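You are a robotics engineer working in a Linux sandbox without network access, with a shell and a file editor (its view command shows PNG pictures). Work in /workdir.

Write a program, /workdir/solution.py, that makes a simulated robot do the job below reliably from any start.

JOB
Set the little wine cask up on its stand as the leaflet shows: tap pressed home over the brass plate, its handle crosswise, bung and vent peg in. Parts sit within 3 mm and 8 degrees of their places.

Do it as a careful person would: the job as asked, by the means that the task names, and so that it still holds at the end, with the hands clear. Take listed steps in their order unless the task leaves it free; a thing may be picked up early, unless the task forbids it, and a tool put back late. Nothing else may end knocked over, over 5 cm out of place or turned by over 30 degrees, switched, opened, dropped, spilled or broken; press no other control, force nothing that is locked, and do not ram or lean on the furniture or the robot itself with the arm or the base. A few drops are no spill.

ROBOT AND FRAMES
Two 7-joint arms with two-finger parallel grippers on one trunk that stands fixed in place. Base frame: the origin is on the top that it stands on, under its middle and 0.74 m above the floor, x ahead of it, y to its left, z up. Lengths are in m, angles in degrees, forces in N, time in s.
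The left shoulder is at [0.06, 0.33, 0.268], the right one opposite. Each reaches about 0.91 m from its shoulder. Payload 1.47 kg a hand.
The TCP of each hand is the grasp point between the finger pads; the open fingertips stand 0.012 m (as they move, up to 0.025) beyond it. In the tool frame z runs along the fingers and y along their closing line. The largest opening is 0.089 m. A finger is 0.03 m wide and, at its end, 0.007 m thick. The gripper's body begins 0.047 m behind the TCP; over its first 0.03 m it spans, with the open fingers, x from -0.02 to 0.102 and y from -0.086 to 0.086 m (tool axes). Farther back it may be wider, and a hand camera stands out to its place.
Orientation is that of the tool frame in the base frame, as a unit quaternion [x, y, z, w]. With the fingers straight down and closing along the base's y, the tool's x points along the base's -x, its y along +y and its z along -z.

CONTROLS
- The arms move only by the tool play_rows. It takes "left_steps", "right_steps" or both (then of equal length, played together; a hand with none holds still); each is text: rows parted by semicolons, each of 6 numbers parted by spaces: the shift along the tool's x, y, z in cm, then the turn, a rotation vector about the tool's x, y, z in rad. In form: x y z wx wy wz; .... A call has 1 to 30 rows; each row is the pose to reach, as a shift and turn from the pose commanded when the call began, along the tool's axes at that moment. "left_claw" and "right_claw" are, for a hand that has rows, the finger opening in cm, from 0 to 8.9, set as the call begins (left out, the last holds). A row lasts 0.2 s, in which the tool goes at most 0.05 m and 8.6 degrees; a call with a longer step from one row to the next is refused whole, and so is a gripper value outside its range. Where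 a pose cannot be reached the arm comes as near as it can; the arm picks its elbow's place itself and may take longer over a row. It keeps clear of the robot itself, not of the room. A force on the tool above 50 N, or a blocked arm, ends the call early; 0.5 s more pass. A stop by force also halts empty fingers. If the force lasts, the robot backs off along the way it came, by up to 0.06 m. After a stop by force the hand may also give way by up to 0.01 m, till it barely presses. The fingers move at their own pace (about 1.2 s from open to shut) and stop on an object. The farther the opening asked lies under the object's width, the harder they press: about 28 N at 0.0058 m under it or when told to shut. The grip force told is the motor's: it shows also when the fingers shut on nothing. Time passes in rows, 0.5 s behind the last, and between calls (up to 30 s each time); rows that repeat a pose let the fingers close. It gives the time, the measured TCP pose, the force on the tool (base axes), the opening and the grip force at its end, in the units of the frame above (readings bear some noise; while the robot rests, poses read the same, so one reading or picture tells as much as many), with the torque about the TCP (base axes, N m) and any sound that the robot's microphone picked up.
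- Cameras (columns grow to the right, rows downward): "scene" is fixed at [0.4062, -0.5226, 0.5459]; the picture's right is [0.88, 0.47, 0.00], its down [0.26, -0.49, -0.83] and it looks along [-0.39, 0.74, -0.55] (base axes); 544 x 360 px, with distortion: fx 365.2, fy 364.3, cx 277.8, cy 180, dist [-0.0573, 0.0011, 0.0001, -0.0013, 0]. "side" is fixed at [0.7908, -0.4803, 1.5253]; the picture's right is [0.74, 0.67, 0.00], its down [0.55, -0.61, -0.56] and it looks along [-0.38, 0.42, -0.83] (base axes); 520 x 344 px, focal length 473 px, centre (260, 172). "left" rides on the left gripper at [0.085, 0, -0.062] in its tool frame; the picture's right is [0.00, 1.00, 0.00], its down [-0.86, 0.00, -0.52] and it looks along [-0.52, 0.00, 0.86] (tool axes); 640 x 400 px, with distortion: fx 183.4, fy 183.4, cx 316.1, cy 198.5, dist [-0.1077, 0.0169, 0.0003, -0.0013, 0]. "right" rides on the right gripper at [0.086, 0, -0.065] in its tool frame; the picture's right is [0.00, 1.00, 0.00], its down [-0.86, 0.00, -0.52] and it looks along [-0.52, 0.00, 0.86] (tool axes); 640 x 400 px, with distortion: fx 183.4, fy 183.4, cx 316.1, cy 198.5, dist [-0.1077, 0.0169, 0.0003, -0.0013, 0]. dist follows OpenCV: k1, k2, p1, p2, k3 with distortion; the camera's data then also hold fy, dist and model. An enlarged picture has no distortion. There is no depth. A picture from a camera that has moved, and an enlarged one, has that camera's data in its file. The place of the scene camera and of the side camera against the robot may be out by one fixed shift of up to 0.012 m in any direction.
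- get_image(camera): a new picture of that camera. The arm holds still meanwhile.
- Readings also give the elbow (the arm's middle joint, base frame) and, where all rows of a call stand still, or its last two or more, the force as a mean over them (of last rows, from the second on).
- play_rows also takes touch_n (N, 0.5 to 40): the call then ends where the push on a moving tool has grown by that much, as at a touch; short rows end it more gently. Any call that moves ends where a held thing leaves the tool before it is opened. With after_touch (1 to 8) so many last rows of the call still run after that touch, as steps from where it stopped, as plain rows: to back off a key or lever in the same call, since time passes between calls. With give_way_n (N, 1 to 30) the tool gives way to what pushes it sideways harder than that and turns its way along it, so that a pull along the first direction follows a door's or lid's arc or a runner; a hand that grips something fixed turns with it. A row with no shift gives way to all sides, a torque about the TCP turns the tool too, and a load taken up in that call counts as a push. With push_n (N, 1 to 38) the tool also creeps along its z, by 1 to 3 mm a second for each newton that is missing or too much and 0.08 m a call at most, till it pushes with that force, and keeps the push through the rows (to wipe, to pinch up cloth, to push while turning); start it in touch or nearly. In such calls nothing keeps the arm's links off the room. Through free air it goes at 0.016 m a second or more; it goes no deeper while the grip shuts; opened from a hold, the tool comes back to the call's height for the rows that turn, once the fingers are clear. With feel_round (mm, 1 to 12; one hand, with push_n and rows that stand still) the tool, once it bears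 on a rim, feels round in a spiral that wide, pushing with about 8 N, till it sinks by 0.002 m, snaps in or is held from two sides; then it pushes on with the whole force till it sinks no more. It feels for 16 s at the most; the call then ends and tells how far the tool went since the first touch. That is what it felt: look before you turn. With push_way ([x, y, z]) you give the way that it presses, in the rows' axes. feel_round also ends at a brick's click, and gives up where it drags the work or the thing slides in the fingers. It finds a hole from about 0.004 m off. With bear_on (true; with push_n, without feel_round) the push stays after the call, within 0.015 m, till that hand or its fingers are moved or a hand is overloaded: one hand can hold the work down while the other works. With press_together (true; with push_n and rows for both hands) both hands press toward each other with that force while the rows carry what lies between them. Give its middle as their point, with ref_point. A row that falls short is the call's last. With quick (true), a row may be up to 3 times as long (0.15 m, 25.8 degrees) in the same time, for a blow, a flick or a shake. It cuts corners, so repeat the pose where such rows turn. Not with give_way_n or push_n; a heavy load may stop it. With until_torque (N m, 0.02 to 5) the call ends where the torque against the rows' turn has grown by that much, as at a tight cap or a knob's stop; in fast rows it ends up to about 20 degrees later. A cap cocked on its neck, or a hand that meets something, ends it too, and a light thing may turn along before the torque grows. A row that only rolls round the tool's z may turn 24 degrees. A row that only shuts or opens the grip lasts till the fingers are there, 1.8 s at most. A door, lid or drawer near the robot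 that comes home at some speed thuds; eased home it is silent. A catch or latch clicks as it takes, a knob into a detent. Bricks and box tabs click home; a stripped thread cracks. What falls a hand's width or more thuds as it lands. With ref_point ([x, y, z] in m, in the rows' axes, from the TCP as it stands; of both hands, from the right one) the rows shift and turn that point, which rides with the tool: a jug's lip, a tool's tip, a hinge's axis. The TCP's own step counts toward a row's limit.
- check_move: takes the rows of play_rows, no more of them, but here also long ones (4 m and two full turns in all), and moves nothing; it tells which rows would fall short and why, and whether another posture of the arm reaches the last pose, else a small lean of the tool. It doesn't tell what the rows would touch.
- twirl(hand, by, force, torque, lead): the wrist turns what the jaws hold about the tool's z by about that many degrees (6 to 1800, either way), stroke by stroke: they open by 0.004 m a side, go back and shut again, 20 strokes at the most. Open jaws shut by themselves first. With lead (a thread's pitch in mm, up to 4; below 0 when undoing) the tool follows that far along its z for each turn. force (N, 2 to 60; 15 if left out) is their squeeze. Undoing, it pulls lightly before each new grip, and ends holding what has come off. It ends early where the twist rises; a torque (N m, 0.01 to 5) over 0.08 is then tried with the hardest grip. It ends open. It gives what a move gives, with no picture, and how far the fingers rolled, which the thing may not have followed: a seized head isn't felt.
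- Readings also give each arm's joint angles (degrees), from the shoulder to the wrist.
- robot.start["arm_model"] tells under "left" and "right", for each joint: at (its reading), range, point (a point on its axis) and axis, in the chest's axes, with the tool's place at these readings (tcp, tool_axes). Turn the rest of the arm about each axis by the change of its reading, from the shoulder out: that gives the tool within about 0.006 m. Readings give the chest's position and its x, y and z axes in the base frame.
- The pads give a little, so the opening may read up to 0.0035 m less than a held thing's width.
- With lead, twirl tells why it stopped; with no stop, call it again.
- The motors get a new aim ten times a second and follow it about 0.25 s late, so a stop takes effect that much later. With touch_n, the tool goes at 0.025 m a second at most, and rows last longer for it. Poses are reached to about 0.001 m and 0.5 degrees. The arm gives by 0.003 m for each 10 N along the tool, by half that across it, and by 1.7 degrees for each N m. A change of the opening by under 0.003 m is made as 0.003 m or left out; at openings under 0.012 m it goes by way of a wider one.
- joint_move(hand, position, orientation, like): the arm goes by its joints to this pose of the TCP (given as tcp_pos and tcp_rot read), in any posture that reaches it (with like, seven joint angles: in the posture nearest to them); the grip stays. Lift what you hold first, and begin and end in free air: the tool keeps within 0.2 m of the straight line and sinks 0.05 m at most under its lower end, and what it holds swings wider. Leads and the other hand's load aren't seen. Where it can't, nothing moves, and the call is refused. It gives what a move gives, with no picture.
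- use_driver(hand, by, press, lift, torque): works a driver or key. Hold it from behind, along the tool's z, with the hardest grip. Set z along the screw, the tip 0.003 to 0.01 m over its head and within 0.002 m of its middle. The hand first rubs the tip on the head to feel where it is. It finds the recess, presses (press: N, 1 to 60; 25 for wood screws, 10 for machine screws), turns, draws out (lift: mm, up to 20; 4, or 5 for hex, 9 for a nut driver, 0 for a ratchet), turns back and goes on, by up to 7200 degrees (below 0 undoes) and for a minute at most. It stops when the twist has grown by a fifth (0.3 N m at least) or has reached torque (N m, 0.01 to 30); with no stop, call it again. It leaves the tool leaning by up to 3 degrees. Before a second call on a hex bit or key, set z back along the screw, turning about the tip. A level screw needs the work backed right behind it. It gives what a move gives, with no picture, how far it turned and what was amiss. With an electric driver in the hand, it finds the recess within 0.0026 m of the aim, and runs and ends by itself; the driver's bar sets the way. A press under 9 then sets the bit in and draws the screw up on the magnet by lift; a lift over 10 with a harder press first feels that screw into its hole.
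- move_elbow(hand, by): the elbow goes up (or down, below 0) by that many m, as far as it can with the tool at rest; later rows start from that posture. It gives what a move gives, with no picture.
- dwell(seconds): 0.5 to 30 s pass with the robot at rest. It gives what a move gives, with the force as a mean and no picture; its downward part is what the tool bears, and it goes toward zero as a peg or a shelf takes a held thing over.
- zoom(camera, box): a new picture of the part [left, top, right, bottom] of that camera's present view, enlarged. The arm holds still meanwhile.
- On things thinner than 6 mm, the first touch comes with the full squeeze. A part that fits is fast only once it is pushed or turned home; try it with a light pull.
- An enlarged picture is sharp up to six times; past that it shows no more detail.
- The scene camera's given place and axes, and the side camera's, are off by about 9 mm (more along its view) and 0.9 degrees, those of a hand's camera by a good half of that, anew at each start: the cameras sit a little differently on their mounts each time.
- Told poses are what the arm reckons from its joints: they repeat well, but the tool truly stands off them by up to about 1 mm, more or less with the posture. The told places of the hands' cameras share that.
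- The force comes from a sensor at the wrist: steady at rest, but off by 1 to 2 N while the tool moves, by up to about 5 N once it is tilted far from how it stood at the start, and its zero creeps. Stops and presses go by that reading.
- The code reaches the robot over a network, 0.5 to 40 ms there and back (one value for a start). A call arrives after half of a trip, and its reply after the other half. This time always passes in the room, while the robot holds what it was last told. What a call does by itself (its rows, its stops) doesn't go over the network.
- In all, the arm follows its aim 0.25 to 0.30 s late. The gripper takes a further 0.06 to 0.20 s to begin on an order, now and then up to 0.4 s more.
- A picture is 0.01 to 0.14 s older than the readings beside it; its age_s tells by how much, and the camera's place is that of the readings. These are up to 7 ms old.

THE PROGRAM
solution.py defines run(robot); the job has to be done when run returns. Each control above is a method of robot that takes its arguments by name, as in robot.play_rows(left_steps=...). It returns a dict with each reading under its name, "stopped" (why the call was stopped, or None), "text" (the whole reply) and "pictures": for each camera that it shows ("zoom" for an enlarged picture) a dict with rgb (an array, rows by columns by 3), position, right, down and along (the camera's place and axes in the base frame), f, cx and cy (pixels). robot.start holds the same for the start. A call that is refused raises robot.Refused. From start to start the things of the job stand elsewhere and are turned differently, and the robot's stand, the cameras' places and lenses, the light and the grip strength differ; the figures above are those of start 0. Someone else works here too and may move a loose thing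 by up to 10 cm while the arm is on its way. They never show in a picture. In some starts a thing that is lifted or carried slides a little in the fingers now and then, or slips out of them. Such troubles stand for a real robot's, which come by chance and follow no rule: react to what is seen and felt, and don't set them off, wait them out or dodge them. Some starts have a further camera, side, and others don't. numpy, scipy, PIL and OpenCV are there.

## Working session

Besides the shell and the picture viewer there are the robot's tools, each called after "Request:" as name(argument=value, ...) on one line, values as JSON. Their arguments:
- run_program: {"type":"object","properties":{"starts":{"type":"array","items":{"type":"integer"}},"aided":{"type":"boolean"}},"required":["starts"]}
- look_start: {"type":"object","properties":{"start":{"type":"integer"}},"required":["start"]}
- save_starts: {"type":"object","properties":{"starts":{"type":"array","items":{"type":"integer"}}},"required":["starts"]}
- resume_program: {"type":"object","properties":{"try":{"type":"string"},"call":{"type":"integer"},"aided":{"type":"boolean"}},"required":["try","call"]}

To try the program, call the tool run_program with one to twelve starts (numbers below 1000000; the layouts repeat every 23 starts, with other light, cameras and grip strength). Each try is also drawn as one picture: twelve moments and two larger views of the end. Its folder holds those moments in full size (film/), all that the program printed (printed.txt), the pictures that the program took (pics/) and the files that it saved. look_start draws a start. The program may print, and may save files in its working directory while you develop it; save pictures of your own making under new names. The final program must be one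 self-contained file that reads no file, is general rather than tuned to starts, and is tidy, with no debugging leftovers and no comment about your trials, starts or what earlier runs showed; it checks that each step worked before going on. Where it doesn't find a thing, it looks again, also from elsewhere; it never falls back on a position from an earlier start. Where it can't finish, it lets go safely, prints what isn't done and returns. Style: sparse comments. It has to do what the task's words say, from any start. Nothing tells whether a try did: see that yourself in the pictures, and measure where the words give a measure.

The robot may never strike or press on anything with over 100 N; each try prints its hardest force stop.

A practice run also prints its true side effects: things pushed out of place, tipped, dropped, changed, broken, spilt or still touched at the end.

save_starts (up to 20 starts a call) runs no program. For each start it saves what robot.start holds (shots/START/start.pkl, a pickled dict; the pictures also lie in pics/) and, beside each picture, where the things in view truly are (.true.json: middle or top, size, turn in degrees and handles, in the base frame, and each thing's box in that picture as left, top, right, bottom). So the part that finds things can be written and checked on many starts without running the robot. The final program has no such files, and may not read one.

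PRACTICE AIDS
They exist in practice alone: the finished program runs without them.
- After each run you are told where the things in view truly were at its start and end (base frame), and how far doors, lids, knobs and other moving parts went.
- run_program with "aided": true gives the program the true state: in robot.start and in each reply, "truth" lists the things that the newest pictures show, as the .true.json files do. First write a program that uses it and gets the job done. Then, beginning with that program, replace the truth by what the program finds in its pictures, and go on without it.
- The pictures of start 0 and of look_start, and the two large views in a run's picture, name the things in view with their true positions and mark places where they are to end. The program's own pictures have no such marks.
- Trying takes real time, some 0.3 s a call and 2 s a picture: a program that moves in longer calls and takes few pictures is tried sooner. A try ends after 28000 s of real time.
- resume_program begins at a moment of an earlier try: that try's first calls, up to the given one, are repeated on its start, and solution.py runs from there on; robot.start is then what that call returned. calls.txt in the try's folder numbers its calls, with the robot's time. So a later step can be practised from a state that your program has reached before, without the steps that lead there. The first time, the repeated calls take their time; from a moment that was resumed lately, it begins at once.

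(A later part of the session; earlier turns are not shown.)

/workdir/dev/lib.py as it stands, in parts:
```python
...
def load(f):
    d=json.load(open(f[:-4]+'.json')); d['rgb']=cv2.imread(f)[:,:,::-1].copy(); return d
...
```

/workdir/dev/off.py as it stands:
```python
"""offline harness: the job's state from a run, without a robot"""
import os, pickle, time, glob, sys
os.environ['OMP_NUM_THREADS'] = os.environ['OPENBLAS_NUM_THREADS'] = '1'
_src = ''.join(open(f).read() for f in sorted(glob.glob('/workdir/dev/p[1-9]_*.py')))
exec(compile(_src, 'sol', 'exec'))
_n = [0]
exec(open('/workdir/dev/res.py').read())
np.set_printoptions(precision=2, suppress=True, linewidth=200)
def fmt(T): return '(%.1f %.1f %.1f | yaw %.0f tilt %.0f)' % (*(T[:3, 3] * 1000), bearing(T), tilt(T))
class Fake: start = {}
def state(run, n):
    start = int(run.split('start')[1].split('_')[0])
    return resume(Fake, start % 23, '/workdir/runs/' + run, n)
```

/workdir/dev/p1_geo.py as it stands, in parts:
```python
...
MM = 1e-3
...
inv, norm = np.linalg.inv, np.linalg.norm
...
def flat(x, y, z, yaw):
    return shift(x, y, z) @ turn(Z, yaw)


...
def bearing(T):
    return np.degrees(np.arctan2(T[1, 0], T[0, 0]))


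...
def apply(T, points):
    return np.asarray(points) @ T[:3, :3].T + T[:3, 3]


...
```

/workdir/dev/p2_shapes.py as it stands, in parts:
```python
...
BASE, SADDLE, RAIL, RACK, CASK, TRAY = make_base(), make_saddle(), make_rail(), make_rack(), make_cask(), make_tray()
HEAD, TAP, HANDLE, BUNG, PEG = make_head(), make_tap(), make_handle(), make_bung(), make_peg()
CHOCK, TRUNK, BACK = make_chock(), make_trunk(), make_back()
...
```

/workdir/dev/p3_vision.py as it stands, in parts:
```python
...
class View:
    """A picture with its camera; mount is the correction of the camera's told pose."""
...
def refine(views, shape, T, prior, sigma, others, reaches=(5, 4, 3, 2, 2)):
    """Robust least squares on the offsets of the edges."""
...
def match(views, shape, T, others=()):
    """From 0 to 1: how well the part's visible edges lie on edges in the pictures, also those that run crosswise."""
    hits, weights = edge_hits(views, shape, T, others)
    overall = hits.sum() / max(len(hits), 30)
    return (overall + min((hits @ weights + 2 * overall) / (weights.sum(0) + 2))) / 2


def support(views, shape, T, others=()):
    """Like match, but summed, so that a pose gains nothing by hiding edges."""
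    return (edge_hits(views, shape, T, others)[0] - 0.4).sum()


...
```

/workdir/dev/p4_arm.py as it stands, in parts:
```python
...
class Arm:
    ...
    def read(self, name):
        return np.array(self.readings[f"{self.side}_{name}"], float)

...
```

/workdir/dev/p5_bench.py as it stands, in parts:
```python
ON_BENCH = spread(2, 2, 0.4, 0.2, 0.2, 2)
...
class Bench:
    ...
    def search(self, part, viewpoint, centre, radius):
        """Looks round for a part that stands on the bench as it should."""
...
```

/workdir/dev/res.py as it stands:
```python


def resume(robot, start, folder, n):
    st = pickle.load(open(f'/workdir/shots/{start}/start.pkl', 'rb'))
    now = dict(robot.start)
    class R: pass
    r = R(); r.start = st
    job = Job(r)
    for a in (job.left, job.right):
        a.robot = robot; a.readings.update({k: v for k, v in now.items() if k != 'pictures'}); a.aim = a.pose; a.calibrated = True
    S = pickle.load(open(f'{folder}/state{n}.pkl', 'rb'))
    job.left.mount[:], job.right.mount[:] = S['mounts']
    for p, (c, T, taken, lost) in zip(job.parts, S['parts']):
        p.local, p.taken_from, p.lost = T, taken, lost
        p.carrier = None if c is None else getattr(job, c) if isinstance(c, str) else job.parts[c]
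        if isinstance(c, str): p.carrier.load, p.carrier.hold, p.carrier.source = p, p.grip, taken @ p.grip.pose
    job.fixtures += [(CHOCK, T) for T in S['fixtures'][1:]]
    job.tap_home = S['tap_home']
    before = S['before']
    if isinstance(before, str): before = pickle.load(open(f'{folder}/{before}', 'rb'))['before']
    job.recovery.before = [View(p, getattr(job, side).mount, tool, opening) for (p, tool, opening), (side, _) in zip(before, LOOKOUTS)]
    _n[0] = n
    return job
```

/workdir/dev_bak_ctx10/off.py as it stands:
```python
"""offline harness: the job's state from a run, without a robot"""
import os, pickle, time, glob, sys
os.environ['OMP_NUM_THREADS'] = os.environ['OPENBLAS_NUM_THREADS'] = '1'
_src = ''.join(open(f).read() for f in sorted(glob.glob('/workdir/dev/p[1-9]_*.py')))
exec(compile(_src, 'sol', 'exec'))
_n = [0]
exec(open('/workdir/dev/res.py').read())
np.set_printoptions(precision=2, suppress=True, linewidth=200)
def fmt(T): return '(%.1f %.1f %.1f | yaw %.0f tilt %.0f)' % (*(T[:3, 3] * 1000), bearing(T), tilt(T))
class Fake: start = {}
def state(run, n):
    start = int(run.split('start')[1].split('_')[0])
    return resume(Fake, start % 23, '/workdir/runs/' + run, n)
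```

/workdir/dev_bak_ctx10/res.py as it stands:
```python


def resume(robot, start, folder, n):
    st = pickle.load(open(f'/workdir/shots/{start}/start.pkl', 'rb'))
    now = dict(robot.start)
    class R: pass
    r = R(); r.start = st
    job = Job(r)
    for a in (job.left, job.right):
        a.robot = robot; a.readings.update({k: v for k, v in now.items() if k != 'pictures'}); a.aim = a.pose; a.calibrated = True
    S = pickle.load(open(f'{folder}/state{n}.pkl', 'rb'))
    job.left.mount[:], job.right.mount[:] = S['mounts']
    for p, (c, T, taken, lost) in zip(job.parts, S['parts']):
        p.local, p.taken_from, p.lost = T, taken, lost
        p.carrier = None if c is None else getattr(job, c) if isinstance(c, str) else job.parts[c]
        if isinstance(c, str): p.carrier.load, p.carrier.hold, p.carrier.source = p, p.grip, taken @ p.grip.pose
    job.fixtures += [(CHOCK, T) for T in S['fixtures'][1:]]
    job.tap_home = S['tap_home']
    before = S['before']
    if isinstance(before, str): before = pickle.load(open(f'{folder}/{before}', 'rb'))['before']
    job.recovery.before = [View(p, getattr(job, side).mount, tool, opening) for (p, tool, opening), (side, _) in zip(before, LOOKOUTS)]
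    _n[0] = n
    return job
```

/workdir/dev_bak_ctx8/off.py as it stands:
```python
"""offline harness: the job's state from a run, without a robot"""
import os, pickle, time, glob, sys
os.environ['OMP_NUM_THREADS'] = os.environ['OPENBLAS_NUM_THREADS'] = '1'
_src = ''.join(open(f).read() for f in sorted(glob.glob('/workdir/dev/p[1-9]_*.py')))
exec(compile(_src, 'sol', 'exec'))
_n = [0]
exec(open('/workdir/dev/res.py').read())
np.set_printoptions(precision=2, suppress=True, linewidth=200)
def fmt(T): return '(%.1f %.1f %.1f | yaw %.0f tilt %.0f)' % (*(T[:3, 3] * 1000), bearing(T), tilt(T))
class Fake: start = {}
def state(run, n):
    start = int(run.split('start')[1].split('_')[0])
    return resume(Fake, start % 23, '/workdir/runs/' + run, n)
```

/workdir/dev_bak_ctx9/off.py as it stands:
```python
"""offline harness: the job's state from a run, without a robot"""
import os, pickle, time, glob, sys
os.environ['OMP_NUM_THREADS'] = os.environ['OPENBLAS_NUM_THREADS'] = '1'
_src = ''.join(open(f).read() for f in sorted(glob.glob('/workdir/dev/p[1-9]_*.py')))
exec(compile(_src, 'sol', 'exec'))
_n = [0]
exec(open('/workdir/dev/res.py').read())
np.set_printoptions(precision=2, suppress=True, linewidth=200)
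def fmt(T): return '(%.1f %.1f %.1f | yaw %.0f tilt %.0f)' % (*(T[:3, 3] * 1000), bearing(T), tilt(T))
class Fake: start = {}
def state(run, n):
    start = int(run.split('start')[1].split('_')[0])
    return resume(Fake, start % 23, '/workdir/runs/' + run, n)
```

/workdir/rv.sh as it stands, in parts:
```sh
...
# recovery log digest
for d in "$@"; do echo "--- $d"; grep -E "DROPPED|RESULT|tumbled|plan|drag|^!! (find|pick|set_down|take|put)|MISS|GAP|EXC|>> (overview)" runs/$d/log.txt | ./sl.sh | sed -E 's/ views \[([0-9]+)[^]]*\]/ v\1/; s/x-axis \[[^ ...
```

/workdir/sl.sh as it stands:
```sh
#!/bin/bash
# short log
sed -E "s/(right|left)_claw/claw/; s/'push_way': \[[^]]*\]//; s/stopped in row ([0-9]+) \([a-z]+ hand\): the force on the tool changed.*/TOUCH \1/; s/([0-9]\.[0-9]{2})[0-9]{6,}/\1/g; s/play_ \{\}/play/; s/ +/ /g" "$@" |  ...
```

```bash
cd /workdir; python3 ev.py 036 | cut -c1-220; cat ev.py | head -50
```

```text
036_start114 calls 363 cask [-0.15 0.04 0.08 
   #127 feel_round
036_start115 calls 362 cask [-0.88 -0.19 0.18 
   #123 feel_round
036_start116 calls 391 cask [0.03 0.54 -0.13 
036_start117 calls 379 cask [-0.16 -0.18 -0.06 
036_start118 calls 364 cask [-1.02 -0.45 -0.14 
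   #123 feel_round
036_start119 calls 371 cask [-0.74 -0.21 0.09 
   MISS v040 rail (332.2 52.8 -0.0 | yaw 90.05 tilt 0.00) m 0.52 
036_start120 calls 450 cask [-0.30 -0.68 0.01 
   #115 !! set_on_base the fingers did not close square on the rail
   #160 feel_round
   #167 !! set_on_base the rail does not sit right
   #184 feel_round
036_start121 calls 418 cask [-1.55 0.18 -0.18 
   see v072 held saddle m 0.90 moved [-0.58 -0.57 -10.38 | 0.25 -0.36 0.50] fit38
   #129 !! set_on_base the rail does not sit right
   #146 feel_round
   #148 feel_round
   #154 !! set_on_base the rail does not sit right
   #171 feel_round
036_start122 calls 357 cask [-0.88 -0.57 -0.44 
   #76 feel_round
   #122 feel_round
036_start123 calls 406 cask [-0.25 -0.32 -0.15 
   see v155 held cask m 0.90 moved [-0.40 -0.51 -4.69 | -0.29 0.14 0.05] fit71
036_start124 calls 382 cask [-0.91 0.28 -0.33 
036_start125 calls 352 cask [-0.18 -0.90 -0.30 
"""summary of disturbances / troubles per try"""
import sys,re,glob,os
for run in sorted(sum([glob.glob(f'runs/{a}_start*') for a in sys.argv[1:]],[]),key=lambda r:(r[5:8],int(r.split('start')[1].split('_')[0]))):
    if not os.path.exists(run+'/log.txt'): continue
    L=open(run+'/log.txt').read().split('\n'); out=[]; n=0; last=''
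    for l in L:
        m=re.match(r'\s+#(\d+) t=',l)
        if m: n=m[1]
        m=re.match(r'\s+see v\d+ held .* m (\S+) moved \[(.*) \| (.*)\]',l)
        if m:
            t=[float(x) for x in m[2].split()]; r=[float(x) for x in m[3].split()]
            if max(map(abs,t))>3 or max(map(abs,r))>4 or float(m[1])<0.55: out.append('   '+re.sub(r'\(.*\) ','',l.strip()))
        if l.startswith('== after centre_cask'): last=re.search(r'cask (\[[^|]*)',l[20:])[1]
        if 'MISS' in l: out.append('   '+re.sub(r'moved.*','',l.strip()))
        if 'EXC' in l or re.match(r'!! (set_|sur|cen|make|find_t|recov)',l) or 'passed its limit' in l or 'feel_round' in l: out.append('   #%s '%n+(l.strip()[:110] if 'feel_round' not in l else 'feel_round'))
    print(run[5:],'calls',n,'cask',last); print('\n'.join(out[:10])) if out else None
```

```bash
cd /workdir && for s in 120 121; do echo "--- $s"; awk '/>> set_on_base rail/{f=1} />> make_room/{f=0} f' runs/036_start$s/log.txt | ./sl.sh | grep -vE "joint" | cut -c1-170 | sed -E 's/ M \[[^]]*\]//' | head -75; done
```

```text
--- 120
>> set_on_base rail #108
>> take rail #108
 #109 t=150.7 r play_ {'claw': 2.6} (214.2 71.6 117.3 | yaw -12.27 tilt 168.25) F [ 0. -0.1 0. ] op 26.5/0N 
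 see v111 rail (335.2 -136.9 0.2 | yaw 77.03 tilt 0.02) m 0.91 moved [-0.72 -0.39 0.08 | 0.02 -0.00 0.01] fit55
 #112 t=155.5 r play (335.1 -136.0 79.0 | yaw 76.98 tilt 171.92) F [-0.2 0.4 0.3] op 26.5/0N 
 #113 t=158.1 r play_ {'touch_n': 5} (335.2 -136.9 28.8 | yaw 76.88 tilt 172.01) F [0. 0.2 0.1] op 26.5/0N 
 #114 t=159.6 r play_ {'claw': 0} (335.1 -136.9 28.7 | yaw 76.88 tilt 172.01) F [0.1 0.2 0.3] op 0.0/20N 
 #115 t=161.2 r play_ {'claw': 2.6} (335.1 -136.9 28.7 | yaw 76.88 tilt 172.01) F [0. 0.3 0.2] op 26.0/0N 
!! take the fingers did not close square on the rail
!! set_on_base the fingers did not close square on the rail
== after set_on_base rail #115
>> set_up rail #115
>> find rail #115
 #116 t=162.7 r play_ {'claw': 6.0} (335.1 -136.9 28.6 | yaw 76.88 tilt 172.01) F [0. 0.2 0. ] op 60.1/0N 
 #117 t=165.5 r play (334.9 -137.2 240.6 | yaw 76.97 tilt 172.01) F [-0.2 0.2 -0.1] op 60.1/0N 
 #119 t=168.9 r play (305.1 -136.5 190.3 | yaw 0.34 tilt 179.84) F [0.2 0. 0.3] op 60.1/0N 
 #121 t=170.2 r play (305.5 -137.0 240.5 | yaw 0.23 tilt 179.68) F [-0.2 0.4 -0.2] op 60.1/0N 
 #123 t=174.0 r play (335.3 -167.1 190.4 | yaw 89.92 tilt 179.74) F [0.1 0.2 0.2] op 60.1/0N 
 #125 t=175.2 r play (335.2 -167.2 240.7 | yaw 89.92 tilt 179.84) F [ 0.3 0.2 -0.1] op 60.1/0N 
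 #127 t=180.8 r play (335.3 -107.0 190.4 | yaw -90.16 tilt 179.74) F [0. 0.2 0.2] op 60.1/0N 
 tumbled rail views [120, 124, 128] spot [ 335.22 -136.9 0. ] r 66 -> (287.9 -217.6 0.7 | yaw -104.49 tilt 0.86) x-axis [-0.25 -0.97 -0. ] m 0.87 12.1s
 #129 t=194.1 r play (334.9 -107.0 240.4 | yaw -90.16 tilt 179.89) F [ 0. 0.3 -0.2] op 60.1/0N 
 #131 t=198.0 r play (258.1 -217.6 191.2 | yaw -0.11 tilt 179.74) F [0.1 0.2 0.2] op 60.1/0N 
 #133 t=199.2 r play (258.3 -217.6 240.5 | yaw -0.23 tilt 179.74) F [ 0. 0.3 -0.2] op 60.1/0N 
 #135 t=203.1 r play (288.4 -247.9 192.0 | yaw 90.08 tilt 179.84) F [-0.1 0.4 0.2] op 60.1/0N 
 #137 t=204.3 r play (288.0 -247.7 239.6 | yaw 90.08 tilt 179.89) F [0. 0.2 0.2] op 60.1/0N 
 #139 t=209.9 r play (288.0 -187.3 191.5 | yaw -90.16 tilt 179.89) F [-0.2 0.2 0.4] op 60.1/0N 
 tumbled rail views [132, 136, 140] spot [ 288.08 -217.61 0.57] r 27 -> (288.7 -218.4 -0.9 | yaw 75.62 tilt 0.43) x-axis [ 0.25 0.97 -0. ] m 0.90 9.4s
 #141 t=220.6 r play (288.1 -187.3 239.9 | yaw -90.16 tilt 179.89) F [-0.2 0. 0.1] op 60.1/0N 
 #143 t=226.4 r play (289.7 -217.5 128.0 | yaw 75.44 tilt 171.53) F [0.2 0.3 0.1] op 60.1/0N 
>> set_on_base rail #143
>> take rail #143
 #144 t=228.0 r play_ {'claw': 2.6} (289.6 -217.5 128.0 | yaw 75.60 tilt 171.62) F [0. 0.2 0. ] op 26.0/0N 
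 #145 t=228.7 r play (289.6 -217.5 128.0 | yaw 75.60 tilt 171.62) F [0. 0.2 0.2] op 26.0/0N 
 see v146 rail (287.9 -218.4 -0.7 | yaw 75.57 tilt 0.44) m 0.88 moved [-0.21 0.83 0.19 | -0.01 0.03 -0.04] fit88
 #147 t=230.0 r play (288.7 -218.1 77.7 | yaw 75.60 tilt 171.53) F [0.1 0.3 0.2] op 26.0/0N 
 #148 t=232.6 r play_ {'touch_n': 5} (287.9 -218.2 27.5 | yaw 75.60 tilt 171.53) F [0.1 0.4 0.5] op 26.0/0N 
 #149 t=234.1 r play_ {'claw': 0} (287.9 -218.1 27.4 | yaw 75.60 tilt 171.53) F [0. 0.6 0.3] op 12.0/27N 
 #150 t=236.5 r play_ {'touch_n': 15} (287.9 -218.5 52.5 | yaw 75.60 tilt 171.53) F [0.2 0.3 0. ] op 12.0/28N 
 #151 t=237.8 r play (288.2 -218.1 122.5 | yaw 75.60 tilt 171.53) F [ 0.6 -0.1 -0.1] op 12.0/28N 
 #154 t=242.9 r play (223.5 112.5 119.9 | yaw 77.80 tilt 171.58) F [0. 0.3 0.2] op 12.0/28N 
 see v155 held rail (222.8 113.0 92.0 | yaw 77.33 tilt 0.33) m 0.83 moved [0.54 0.75 0.22 | -0.13 0.07 -0.45] fit89
 see v156 base (228.0 136.2 -0.2 | yaw 77.62 tilt 0.07) m 0.75 moved [-0.74 1.07 0.11 | 0.03 -0.03 0.02] fit93
>> lower rail #156
 #157 t=245.2 r play_ {'touch_n': 5} (222.7 111.5 88.0 | yaw 77.80 tilt 171.74) F [0.5 0.3 0.2] op 12.0/28N 
 #158 t=248.2 r play_ {'touch_n': 3} (223.4 112.0 74.4 | yaw 77.80 tilt 171.58) F [0.1 0.2 0. ] op 12.0/28N TOUCH 12
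 see v159 held rail (222.9 112.2 46.7 | yaw 77.21 tilt 0.46) m 0.90 moved [-0.16 -0.31 0.24 | -0.11 0.13 -0.12] fit94
 #160 t=266.7 r play_ {'push_n': 10, 'feel_round': 2, } (223.2 111.9 54.4 | yaw 79.02 tilt 171.78) F [-0.3 3. 6.9] op 12.0/28N 
 see v161 held rail (222.6 112.0 26.7 | yaw 78.51 tilt 0.52) m 0.90 moved [-0.30 0.23 -0.03 | 0.04 0.20 0.05] fit95
 #162 t=267.9 r play (223.7 111.7 54.3 | yaw 78.03 tilt 171.69) F [-0.8 -1.9 11.2] op 12.0/28N 
 #163 t=269.1 r play (223.2 110.6 54.2 | yaw 78.03 tilt 171.78) F [1.7 1.3 3.8] op 12.0/28N 
 #164 t=270.3 r play (223.2 110.6 54.2 | yaw 78.03 tilt 171.78) F [0.7 1.3 3.9] op 12.0/28N 
 #165 t=271.4 r play (223.2 110.7 54.2 | yaw 78.02 tilt 171.70) F [ 0. -0.9 3. ] op 12.0/28N 
 #166 t=272.8 r play_ {'claw': 2.6} (223.3 110.7 53.4 | yaw 78.02 tilt 171.79) F [0.1 0.2 0.2] op 26.5/0N 
 #167 t=274.3 r play (223.6 110.3 153.0 | yaw 78.03 tilt 171.78) F [0. 0.2 0. ] op 26.5/0N 
 see v168 base (226.9 136.8 -0.1 | yaw 76.06 tilt 0.05) m 0.65 moved [0.36 1.20 0.17 | 0.00 -0.04 -1.56] fit96
 see v169 rail (222.9 110.7 26.9 | yaw 77.51 tilt 0.40) m 0.98 moved [-0.26 -2.19 0.21 | 0.71 -0.23 1.53] fit97
!! set_on_base the rail does not sit right
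== after set_on_base rail #169 rail [-1.27 -2.45 -0.07 | 0.35 0.25 1.45]
>> set_on_base rail #169
>> take rail #169
 #170 t=275.3 r play (224.2 110.7 155.9 | yaw 77.65 tilt 171.78) F [0.1 0. 0.1] op 26.5/0N 
 see v171 rail (222.9 110.6 27.0 | yaw 77.51 tilt 0.44) m 0.98 moved [-0.08 -0.01 0.12 | 0.10 -0.08 0.00] fit98
 #172 t=276.6 r play (223.0 111.5 105.7 | yaw 77.67 tilt 171.76) F [0.4 0.2 0.5] op 26.5/0N 
 #173 t=279.1 r play_ {'touch_n': 5} (222.6 111.1 55.2 | yaw 77.67 tilt 171.76) F [0. 0.1 0.5] op 26.5/0N 
 #174 t=280.7 r play_ {'claw': 0} (222.8 111.2 55.5 | yaw 77.59 tilt 171.92) F [0.1 0.2 0.2] op 12.0/28N 
 #175 t=283.0 r play_ {'touch_n': 15} (223.1 110.9 80.1 | yaw 77.67 tilt 171.76) F [-0.1 -0.1 0.2] op 12.0/28N 
 #176 t=284.2 r play (222.7 110.2 123.1 | yaw 77.68 tilt 171.73) F [-0.4 0. 0.4] op 12.0/28N 
 #178 t=285.8 r play (221.2 112.9 121.0 | yaw 76.15 tilt 171.83) F [ 0.1 -0.2 0. ] op 12.0/29N 
 see v179 held rail (220.3 112.6 92.1 | yaw 75.82 tilt 0.43) m 0.86 moved [0.16 0.77 -0.42 | -0.11 0.13 -0.33] fit99
 see v180 base (228.2 136.1 -0.1 | yaw 77.67 tilt 0.03) m 0.77 moved [-0.37 -1.46 -0.01 | 0.03 -0.03 1.61] fit103
>> lower rail #180
 #181 t=288.1 r play_ {'touch_n': 5} (223.7 111.3 88.9 | yaw 77.87 tilt 172.42) F [0.2 0. 0.1] op 12.0/28N 
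 #182 t=290.9 r play_ {'touch_n': 3} (223.7 112.0 74.7 | yaw 77.87 tilt 172.42) F [ 0.1 0. -0.1] op 12.0/27N TOUCH 12
 see v183 held rail (222.9 112.2 46.2 | yaw 77.27 tilt 0.32) m 0.90 moved [0.19 0.04 0.46 | -0.11 0.05 -0.28] fit104
--- 121
>> set_on_base rail #108
>> take rail #108
 #109 t=151.9 r play_ {'claw': 2.6} (224.2 40.5 118.2 | yaw 4.05 tilt 168.29) F [0.1 0.1 0. ] op 26.5/0N 
 see v111 rail (297.1 -148.3 -0.1 | yaw 115.45 tilt 0.10) m 0.90 moved [-0.04 0.35 -0.03 | -0.00 -0.03 -0.00] fit55
 #112 t=157.0 r play (297.1 -148.1 78.8 | yaw 115.31 tilt 172.24) F [-0.3 -0.1 -0.1] op 26.5/0N 
 #113 t=159.8 r play_ {'touch_n': 5} (297.0 -148.4 29.0 | yaw 115.31 tilt 172.24) F [0.1 0.1 0. ] op 26.5/0N 
 #114 t=161.4 r play_ {'claw': 0} (296.9 -148.5 28.9 | yaw 115.31 tilt 172.30) F [ 0. -0.1 0.1] op 11.9/28N 
 #115 t=163.8 r play_ {'touch_n': 15} (296.5 -148.6 53.9 | yaw 115.31 tilt 172.30) F [-0.1 0.1 -0.3] op 11.9/28N 
 #116 t=165.2 r play (296.7 -148.6 122.9 | yaw 115.32 tilt 172.33) F [ 0.2 -0.3 -0.5] op 11.9/28N 
 #118 t=167.9 r play (220.8 79.3 121.0 | yaw 94.53 tilt 172.28) F [0. 0. 0.1] op 11.9/28N 
 see v119 held rail (221.6 79.4 91.7 | yaw 95.29 tilt 0.31) m 0.84 moved [-0.05 -0.66 -0.29 | 0.02 0.26 0.73] fit56
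 see v120 base (220.6 105.3 -0.2 | yaw 94.63 tilt 0.13) m 0.76 moved [0.97 -1.52 0.16 | 0.02 -0.04 0.10] fit60
>> lower rail #120
 #121 t=170.3 r play_ {'touch_n': 5} (221.4 80.2 88.5 | yaw 93.88 tilt 172.11) F [ 0.2 0. -0.1] op 11.9/28N 
 #122 t=175.7 r play_ {'touch_n': 3} (222.1 80.1 56.1 | yaw 93.88 tilt 172.11) F [ 0.1 -0.2 1. ] op 11.9/28N TOUCH 24
 see v123 held rail (222.7 80.0 26.7 | yaw 94.84 tilt 0.37) m 0.88 moved [-0.05 0.18 -0.18 | -0.01 -0.12 0.20] fit61
 #124 t=176.9 r play (222.1 80.2 56.1 | yaw 94.04 tilt 172.19) F [-0.4 -2.2 5.7] op 11.9/28N 
 #125 t=178.1 r play (222.1 80.4 56.1 | yaw 93.88 tilt 172.11) F [ 0.1 -2.9 9.2] op 11.9/28N 
 #126 t=179.3 r play (222.1 80.3 56.1 | yaw 94.04 tilt 172.19) F [0.2 1.1 3.9] op 11.9/28N 
 #127 t=180.5 r play (222.0 79.3 56.0 | yaw 93.88 tilt 172.11) F [0. 0.1 2.8] op 11.9/29N 
 #128 t=181.9 r play_ {'claw': 2.6} (222.1 79.0 54.8 | yaw 93.97 tilt 172.70) F [0.3 0.2 0. ] op 26.5/0N 
 #129 t=183.7 r play (221.9 78.3 155.7 | yaw 93.97 tilt 172.70) F [ 0.1 0.1 -0.4] op 26.5/0N 
 see v130 base (218.0 105.5 -0.0 | yaw 92.56 tilt 0.11) m 0.65 moved [0.46 2.60 0.13 | 0.01 -0.01 -2.07] fit62
 see v131 rail (222.2 79.4 26.8 | yaw 94.71 tilt 0.81) m 0.97 moved [-0.19 -3.17 0.08 | 1.08 -0.20 1.93] fit63
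!! set_on_base the rail does not sit right
== after set_on_base rail #131 rail [-1.32 -3.14 -0.20 | 0.93 0.02 2.15]
>> set_on_base rail #131
>> take rail #131
 #132 t=184.7 r play (224.4 78.6 155.4 | yaw 94.61 tilt 172.11) F [-0.1 0.1 -0.2] op 26.5/0N 
 see v133 rail (222.4 79.3 26.8 | yaw 94.71 tilt 0.76) m 0.96 moved [-0.12 -0.16 -0.01 | -0.05 -0.00 -0.00] fit64
 #134 t=186.0 r play (223.1 79.5 105.6 | yaw 94.61 tilt 172.11) F [ 0.1 -0.1 0.1] op 26.5/0N 
 #135 t=188.8 r play_ {'touch_n': 5} (222.6 79.0 55.8 | yaw 94.61 tilt 172.11) F [0.2 0.1 0.3] op 26.5/0N 
 #136 t=190.4 r play_ {'claw': 0} (222.5 79.1 56.0 | yaw 94.61 tilt 172.11) F [0.4 0.1 0.4] op 11.9/28N 
 #137 t=192.8 r play_ {'touch_n': 15} (223.0 78.8 80.6 | yaw 94.61 tilt 172.11) F [ 0.2 -0.1 -0.2] op 11.9/28N 
 #138 t=194.0 r play (222.6 78.7 122.8 | yaw 94.61 tilt 172.11) F [-0.1 -0.2 -0.5] op 11.9/28N 
 #140 t=195.6 r play (218.5 80.5 120.9 | yaw 92.52 tilt 172.05) F [0.3 0. 0. ] op 11.9/28N 
 see v141 held rail (219.2 80.5 91.5 | yaw 93.26 tilt 0.19) m 0.86 moved [-0.13 -0.67 -0.14 | -0.00 0.07 0.75] fit65
 see v142 base (218.3 105.4 0.2 | yaw 92.65 tilt 0.14) m 0.66 moved [-0.11 -0.27 0.27 | 0.00 -0.08 0.09] fit69
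>> lower rail #142
 #143 t=198.0 r play_ {'touch_n': 5} (218.9 80.4 89.6 | yaw 92.00 tilt 172.28) F [ 0. 0. -0.1] op 11.9/28N 
 #144 t=200.6 r play_ {'touch_n': 3} (218.9 79.9 76.9 | yaw 92.01 tilt 172.20) F [0. 0.1 0.6] op 11.9/28N TOUCH 11
 see v145 held rail (219.6 80.1 47.7 | yaw 92.85 tilt 0.48) m 0.93 moved [0.08 0.11 0.13 | -0.13 0.00 0.05] fit70
 #146 t=208.3 r play_ {'push_n': 10, 'feel_round': 2, } (221.4 82.1 70.2 | yaw 92.29 tilt 165.18) F [-0.2 0.1 0.3] op 11.9/28N stopped in row 5 (right
 see v147 held rail (221.7 78.5 41.3 | yaw 93.07 tilt 9.03) m 0.90 moved [-0.22 -0.22 0.18 | 0.11 1.94 0.10] fit71
 #148 t=221.1 r play_ {'push_n': 10, 'feel_round': 2, } (222.6 81.0 54.8 | yaw 93.40 tilt 170.26) F [0.1 0.1 1. ] op 11.9/28N stopped in row 5 (right
 see v149 held rail (223.0 80.0 27.2 | yaw 94.16 tilt 0.99) m 0.90 moved [-0.04 0.10 1.50 | -0.08 -3.18 -0.02] fit72
 #150 t=222.3 r play (222.7 81.3 54.8 | yaw 93.39 tilt 170.34) F [-0.8 -2.3 6. ] op 11.9/28N 
 #151 t=223.5 r play (222.7 81.4 54.8 | yaw 93.47 tilt 170.26) F [-0.4 -3.1 10. ] op 11.9/28N 
 #152 t=224.7 r play (222.7 80.3 54.5 | yaw 93.39 tilt 170.34) F [0.2 0.7 2.5] op 11.9/28N 
 #153 t=226.5 r play_ {'claw': 2.6} (222.6 79.8 54.5 | yaw 93.40 tilt 170.09) F [0. 0.1 0.2] op 26.5/0N 
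 #154 t=228.3 r play (222.1 79.8 153.8 | yaw 93.40 tilt 170.26) F [0. 0.1 0. ] op 26.5/0N 
 see v155 base (218.0 105.0 0.3 | yaw 92.55 tilt 0.16) m 0.64 moved [-0.42 0.29 0.12 | 0.01 -0.04 -0.10] fit73
 see v156 rail (222.6 79.3 26.7 | yaw 94.08 tilt 0.20) m 0.97 moved [0.38 0.14 -0.38 | -0.46 -0.47 0.02] fit74
!! set_on_base the rail does not sit right
== after set_on_base rail #156 rail [-0.84 -3.54 -0.64 | 0.27 0.25 1.53]
>> set_on_base rail #156
>> take rail #156
 #157 t=229.3 r play (223.5 79.4 155.4 | yaw 94.01 tilt 171.80) F [ 0. 0. -0.3] op 26.5/0N 
 see v158 rail (222.7 79.3 26.9 | yaw 94.07 tilt 0.18) m 0.97 moved [-0.03 -0.03 0.22 | -0.06 0.04 -0.01] fit75
 #159 t=230.8 r play (222.4 79.9 105.6 | yaw 94.07 tilt 171.89) F [0.2 0.3 0.2] op 26.5/0N 
 #160 t=233.4 r play_ {'touch_n': 5} (222.7 79.8 55.7 | yaw 94.07 tilt 171.89) F [ 0.1 -0.1 0.3] op 26.5/0N 
 #161 t=234.8 r play_ {'claw': 0} (222.7 79.8 55.6 | yaw 94.07 tilt 171.89) F [0. 0.3 0.1] op 11.9/28N 
 #162 t=237.2 r play_ {'touch_n': 15} (222.9 79.5 80.9 | yaw 94.07 tilt 171.89) F [ 0.1 -0.1 -0.2] op 11.9/28N 
 #163 t=238.3 r play (222.7 79.4 122.7 | yaw 94.07 tilt 171.89) F [ 0.4 0.3 -0.2] op 11.9/28N 
 #165 t=240.0 r play (218.7 80.2 120.9 | yaw 92.82 tilt 172.20) F [ 0. 0. -0.3] op 11.9/28N 
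 see v166 held rail (219.4 79.6 91.8 | yaw 93.56 tilt 0.24) m 0.90 moved [-0.23 -0.49 -0.40 | 0.06 0.08 0.69] fit76
 see v167 base (218.1 105.0 0.5 | yaw 92.56 tilt 0.22) m 0.68 moved [-0.04 -0.09 0.17 | 0.00 -0.07 0.01] fit80
>> lower rail #167
 #168 t=242.3 r play_ {'touch_n': 5} (218.8 80.3 89.3 | yaw 91.84 tilt 172.20) F [0.1 0.2 0. ] op 11.9/28N 
 #169 t=245.1 r play_ {'touch_n': 3} (218.8 80.3 76.9 | yaw 91.84 tilt 172.20) F [0.2 0.1 0.4] op 11.9/28N TOUCH 11
 see v170 held rail (219.8 79.9 48.0 | yaw 92.62 tilt 0.35) m 0.91 moved [0.12 -0.36 0.19 | -0.03 -0.03 0.03] fit81
 #171 t=256.0 r play_ {'push_n': 10, 'feel_round': 2, } (219.3 78.5 55.1 | yaw 91.88 tilt 172.94) F [-0.7 -0.3 2.2] op 11.9/28N stopped in row 5 (ri
 see v172 held rail (219.9 78.2 26.4 | yaw 92.71 tilt 0.25) m 0.90 moved [-0.26 0.11 0.28 | -0.04 1.03 0.12] fit82
 #173 t=257.3 r play (219.4 79.0 55.0 | yaw 92.04 tilt 172.94) F [-1.3 -2.3 7.2] op 11.9/28N 
 #174 t=258.5 r play (219.0 78.1 55.3 | yaw 91.88 tilt 172.94) F [-0.5 1.2 0.6] op 11.9/27N 
```

```bash
cd /workdir && python3 - <<'E'
import cv2,numpy as np
fs=['runs/036_start120/v156.jpg','runs/036_start120/v168.jpg','runs/036_start121/v120.jpg','runs/036_start121/v130.jpg']
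ims=[cv2.imread(f) for f in fs]
cv2.imwrite('/tmp/m.png',np.vstack([np.hstack(ims[:2]),np.hstack(ims[2:])]))
E
grep -h "see v.* base" runs/036_start*/log.txt | awk '{for(i=1;i<=NF;i++) if($i=="m") print $(i+1)}' | sort | cut -c1-3 | uniq -c
```

```text
     10 0.6
     24 0.7
     96 0.8
     17 0.9
```

View /tmp/m.png

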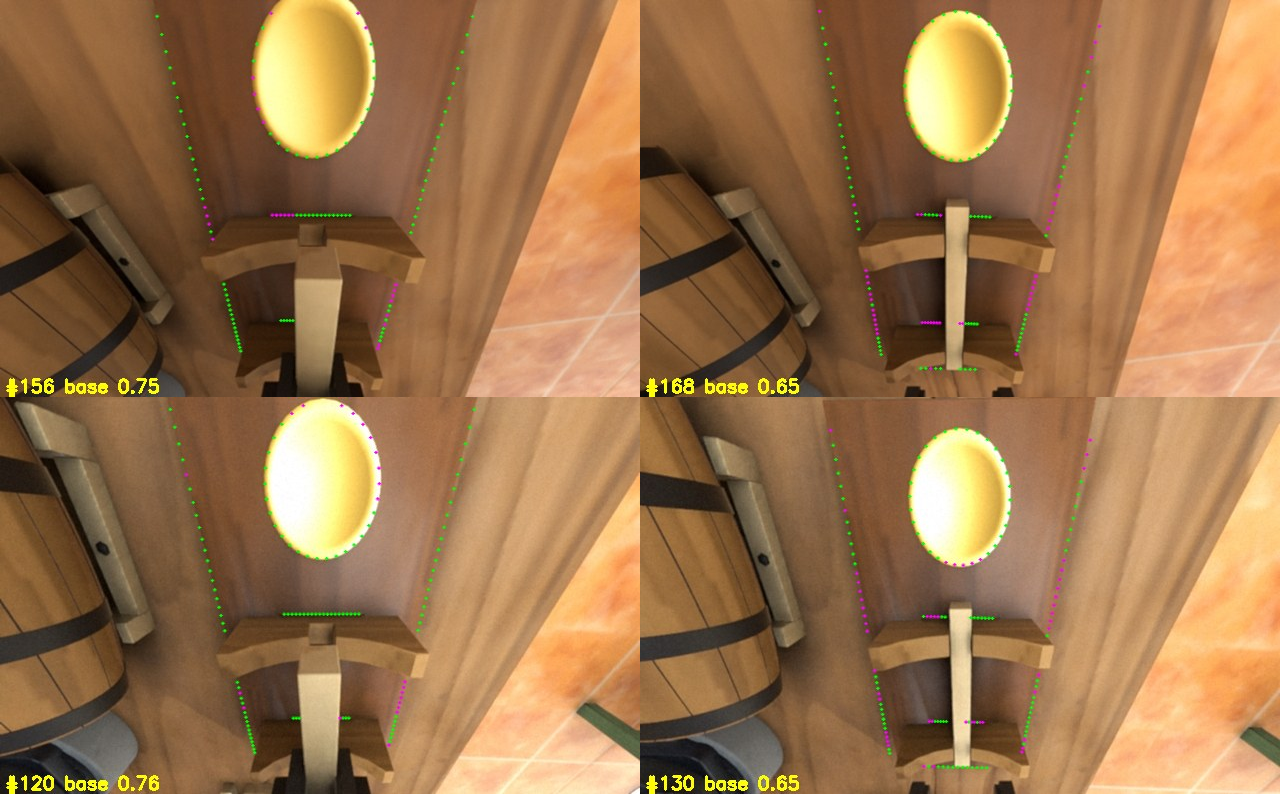

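```bash
cd /workdir && ls runs/036_start121/pics | sed -n '1,3p;100,104p'; grep -l "fits.pkl" dev/*.py; sed -n 1,40p dev/g9.py
```

```text
000_left.json
000_left.png
000_right.json
173_zoom.png
176_zoom.json
176_zoom.png
179_zoom.json
179_zoom.png
dev/dbg.py
dev/g8.py
dev/g9.py
dev/lib.py
exec(open('/workdir/dev/lib.py').read())
import pickle,glob
def fits(run):
    out={}
    with open(f'/workdir/runs/{run}/fits.pkl','rb') as f:
        while True:
            try: r=pickle.load(f); out[r[0]]=r
            except EOFError: return out
F=fits('016_start6'); mL=F[1][1][0][1]
ps=sorted(glob.glob('/workdir/runs/016_start6/pics/*zoom.png'))
def mk(g):
    s = Shape("bung", 1.5)
    s.turned((0, 0, 0), Z, [(0, g[0]), (12, g[1])])
    s.ring((0, 0, 12), Z, g[2])
    s.turned((0, 0, 0), Z, [(-13, g[3]-g[4]), (-11.5, g[3]), (0, g[3])], rings=[0])
    return s
for p,k,op in zip(ps[-8:-4],(16,17,18,19),(.038,.025,.034,.06)):
    v=vw(p,mL,op,'left')
    T=F[k][6] if k<19 else shift(0.223,0.0805,0.1555)@turn(Z,94)
    T,m=fit([v],BUNG,T,spread(1.5,1.5,.2,.3,.3,0))
    g,T=fitdims(mk,(12.6,12.6,4.1,8,1),[v],T,spread(1,1,.1,.2,.2,0),[],gs=.5,reaches=(4,3,3,2,2))
    print(g,fmt(T),m,match([v],mk(g),T))
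```

```bash
cd /workdir && cat dev/lib.py | head -40; sed -n 1,30p dev/g8.py | cut -c1-200
```

```text
import sys,json,glob,os,time
sys.path.insert(0,'/workdir')
from mont import mont
for _f in ('p1_geo','p2_shapes','p3_vision','p4_arm'): exec(compile(open(f'/workdir/dev/{_f}.py').read(),_f,'exec'))
np.set_printoptions(precision=4,suppress=True,linewidth=150)
def load(f):
    d=json.load(open(f[:-4]+'.json')); d['rgb']=cv2.imread(f)[:,:,::-1].copy(); return d
CAM={'left':(0.085,-0.062),'right':(0.086,-0.065)}
def vw(f,mount,opening=None,hand='right'):
    v=View(load(f),mount); v.rgb=load(f)['rgb']
    if opening is not None:
        C=shift(CAM[hand][0],0,CAM[hand][1]); C[:3,:3]=np.array([[0,1,0],[-.857,0,-.515],[-.515,0,.857]]).T
        v.tool=v.told@inv(C); v.hand=[(make_gripper(opening),v.tool)]
    return v
def draw(v,items,others=(),sc=1):
    im=cv2.resize(v.rgb,None,fx=sc,fy=sc,interpolation=cv2.INTER_CUBIC)
    for s,T in items:
        uv,n=v.trace(s,T,others)[:2]
        if not len(uv): continue
        o,st=v.nearest_edges(uv,n,2)
        for u,a,b in zip(uv,o,st):
            cv2.circle(im,tuple(int(round(((c+0.5)*sc-0.5)*16)) for c in u),16,(0,255,0) if abs(a)<1.2 and b>.3 else (255,0,255),-1,cv2.LINE_AA,4)
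    return im
def fmt(T): return '(%.1f %.1f %.1f | yaw %.2f tilt %.2f)'%(*(T[:3,3]*1000),bearing(T),tilt(T))
def fitdims(make,g0,views,T,sigma,others=(),gs=1.0,reaches=(8,6,4,3,2,2,2)):
    g=np.array(g0,float); g0=g.copy(); T0=T
    for reach in reaches:
        s=make(g); rows=[]
        alts=[make(g+np.eye(len(g))[k]*1e-3) for k in range(len(g))]
        for v in views:
            eye=apply(inv(T),v.pose[:3,3]); P,D=s.edges(eye)
            uv,n,part=v.trace(s,T,others)
            if not len(uv): continue
            alluv=v.project(apply(T,P)); idx=[np.argmin(norm(alluv-u,axis=1)) for u in uv]
            Jg=[]
            for a in alts:
                Q=a.edges(eye)[0]
                Jg.append(((v.project(apply(T,Q[idx]))-uv)*n).sum(1)/1e-3*gs if len(Q)==len(P) else np.zeros(len(uv)))
            rows.append(np.column_stack([*v.nearest_edges(uv,n,reach),np.einsum('ni,nij->nj',n,part)*sigma,np.array(Jg).T]))
        rows=np.vstack(rows); o,st,J=rows[:,0],rows[:,1],rows[:,2:]; x=np.zeros(J.shape[1])
exec(open('/workdir/dev/lib.py').read())
import pickle
def fits(run):
    out={}
    with open(f'/workdir/runs/{run}/fits.pkl','rb') as f:
        while True:
            try: r=pickle.load(f); out[r[0]]=r
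            except EOFError: return out
F=fits('018_start6')
mL=F[1][1][0][1]
P='/workdir/runs/018_start6/pics/%d_zoom.png'
def mk_h(g):
    s = Shape("handle", 1.5)
    s.rounded((-4, 4), (-15, 15), (4, 20), 1.7)
    s.turned((0, 0, 0), Z, [(0, 7), (4, 7)])
    s.turned((0, 0, 0), Z, [(-16, g[0]-g[1]), (-16+g[2], g[0]), (0, g[0])],rings=[1])
    return s
v=vw(P%222,mL,0.03,'left')
T=F[4][6]
g,T=fitdims(mk_h,(4.5,1,1),[v],T,spread(2,.5,2,.3,1.5,1),[],gs=.5)
print(g,fmt(T),match([v],mk_h(g),T), untwist(inv(F[4][3])@T)*1000)
ims=[draw(v,[(mk_h(g),T)])]
F=fits('016_start6')
import glob
ps=sorted(glob.glob('/workdir/runs/016_start6/pics/*zoom.png'))
print(ps[-5:])
def mk_p(g):
    s = Shape("vent peg", 1.2)
    s.turned((0, 0, 0), Z, [(0, g[0]),(g[1],g[2]), (g[3], g[4]), (17, g[5])], rings=[0, 3])
    s.turned((0, 0, 0), Z, [(-15, g[6] - g[7]), (-14, g[6]), (0, g[6])], rings=[1])
```

```bash
cd /workdir && cat > dev/o18.py <<'E'
from off import *
import json,re
SH={s.name:s for s in (BASE,SADDLE,RAIL,RACK,CASK,TRAY,HEAD,TAP,HANDLE,BUNG,PEG,CHOCK,TRUNK,BACK)}
def fits(run):
    with open(f'{run}/fits.pkl','rb') as f:
        while True:
            try: yield pickle.load(f)
            except EOFError: return
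def pic(run,n):
    f=glob.glob(f'{run}/pics/{n:03d}_*.png')[0]; d=json.load(open(f[:-4]+'.json')); d['rgb']=cv2.imread(f)[:,:,::-1].copy(); return d
def cases(run):
    log=open(run+'/log.txt').read()
    m=re.findall(r'mount \[.*\] \((\S+) (\S+) \S+ \| yaw (\S+)',log)[0]; ref=flat(float(m[0])*MM,float(m[1])*MM,0,float(m[2]))
    last=int(re.search(r'>> set_tap\s+#(\d+)',log)[1]) if '>> set_tap' in log else 9999
    room=re.search(r'>> make_room\s+#(\d+)\n>> take',log); last=int(room[1]) if room else last
    for k,vs,name,T,sigma,others,found,m in fits(run):
        if name=='base' and abs(sigma[0]-2*MM)<1e-9 and vs[0][0]<last:
            n,mount,tool,opening=vs[0]
            yield n,View(pic(run,n),mount,tool,opening),T,[(SH[s],P) for s,P in others],found,m,ref
def err(ref,T):
    d=inv(ref)@T; p=apply(d,(-.025,0,0))-(-.025,0,0); return '[%5.1f %5.1f %5.1f]'%(p[0]*1e3,p[1]*1e3,bearing(d))
if __name__=='__main__':
  for run in sys.argv[1:]:
    for n,v,T,others,found,m,ref in cases('/workdir/runs/'+run):
        R=refine([v],BASE,T,T,ON_BENCH,others,(3,2,2)); R0=refine([v],BASE,ref,ref,ON_BENCH*.3,others,(2,2))
        print(run[4:],n,'prior',err(ref,T),'found',err(ref,found),'%.2f %.0f'%(m,support([v],BASE,found,others)),'refine',err(ref,R),'%.2f %.0f'%(match([v],BASE,R,others),support([v],BASE,R,others)),'ref',err(ref,R0),'%.2f %.0f'%(match([v],BASE,R0,others),support([v],BASE,R0,others)))
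E
cd dev && python3 o18.py 036_start120 036_start121 036_start122 036_start114
```

```text
start120 73 prior [ -1.0  -0.6   0.4] found [  0.4  -0.0   0.1] 0.78 48 refine [  1.7   0.6   0.4] 0.75 71 ref [  1.0   0.3   0.3] 0.70 62Traceback (most recent call last):
  File "/workdir/dev/o18.py", line 24, in <module>
    for n,v,T,others,found,m,ref in cases('/workdir/runs/'+run):
                                    ~~~~~^^^^^^^^^^^^^^^^^^^^^^
  File "/workdir/dev/o18.py", line 19, in cases
    yield n,View(pic(run,n),mount,tool,opening),T,[(SH[s],P) for s,P in others],found,m,ref
                 ~~~^^^^^^^
  File "/workdir/dev/o18.py", line 10, in pic
    f=glob.glob(f'{run}/pics/{n:03d}_*.png')[0]; d=json.load(open(f[:-4]+'.json')); d['rgb']=cv2.imread(f)[:,:,::-1].copy(); return d
      ~~~~~~~~~~~~~~~~~~~~~~~~~~~~~~~~~~~~~~^^^
IndexError: list index out of range
```

```bash
cd /workdir && grep -E "zoom|get_image" runs/036_start120/calls.txt | cut -d' ' -f1 | head -30 | tr '\n' ' '; echo; ls runs/036_start120/pics | grep png | cut -c1-3 | head -34 | tr '\n' ' '; echo; ls runs/036_start120 | grep '^v' | head -30 | tr '\n' ' '
```

```text
3 5 7 9 11 17 19 21 23 25 27 29 32 34 36 38 40 42 45 47 49 53 56 60 64 72 73 76 84 85 
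000 000 000 000 004 007 009 012 014 022 025 027 029 032 034 036 040 042 044 046 049 051 054 057 059 064 067 073 078 088 089 093 103 104 
v027.jpg v029.jpg v034.jpg v036.jpg v040.jpg v042.jpg v047.jpg v049.jpg v064.jpg v072.jpg v073.jpg v076.jpg v084.jpg v085.jpg v088.jpg v096.jpg v097.jpg v100.jpg v107.jpg v108.jpg v111.jpg v120.jpg v124.jpg v128.jpg v132.jpg v136.jpg v140.jpg v146.jpg v155.jpg v156.jpg 
```

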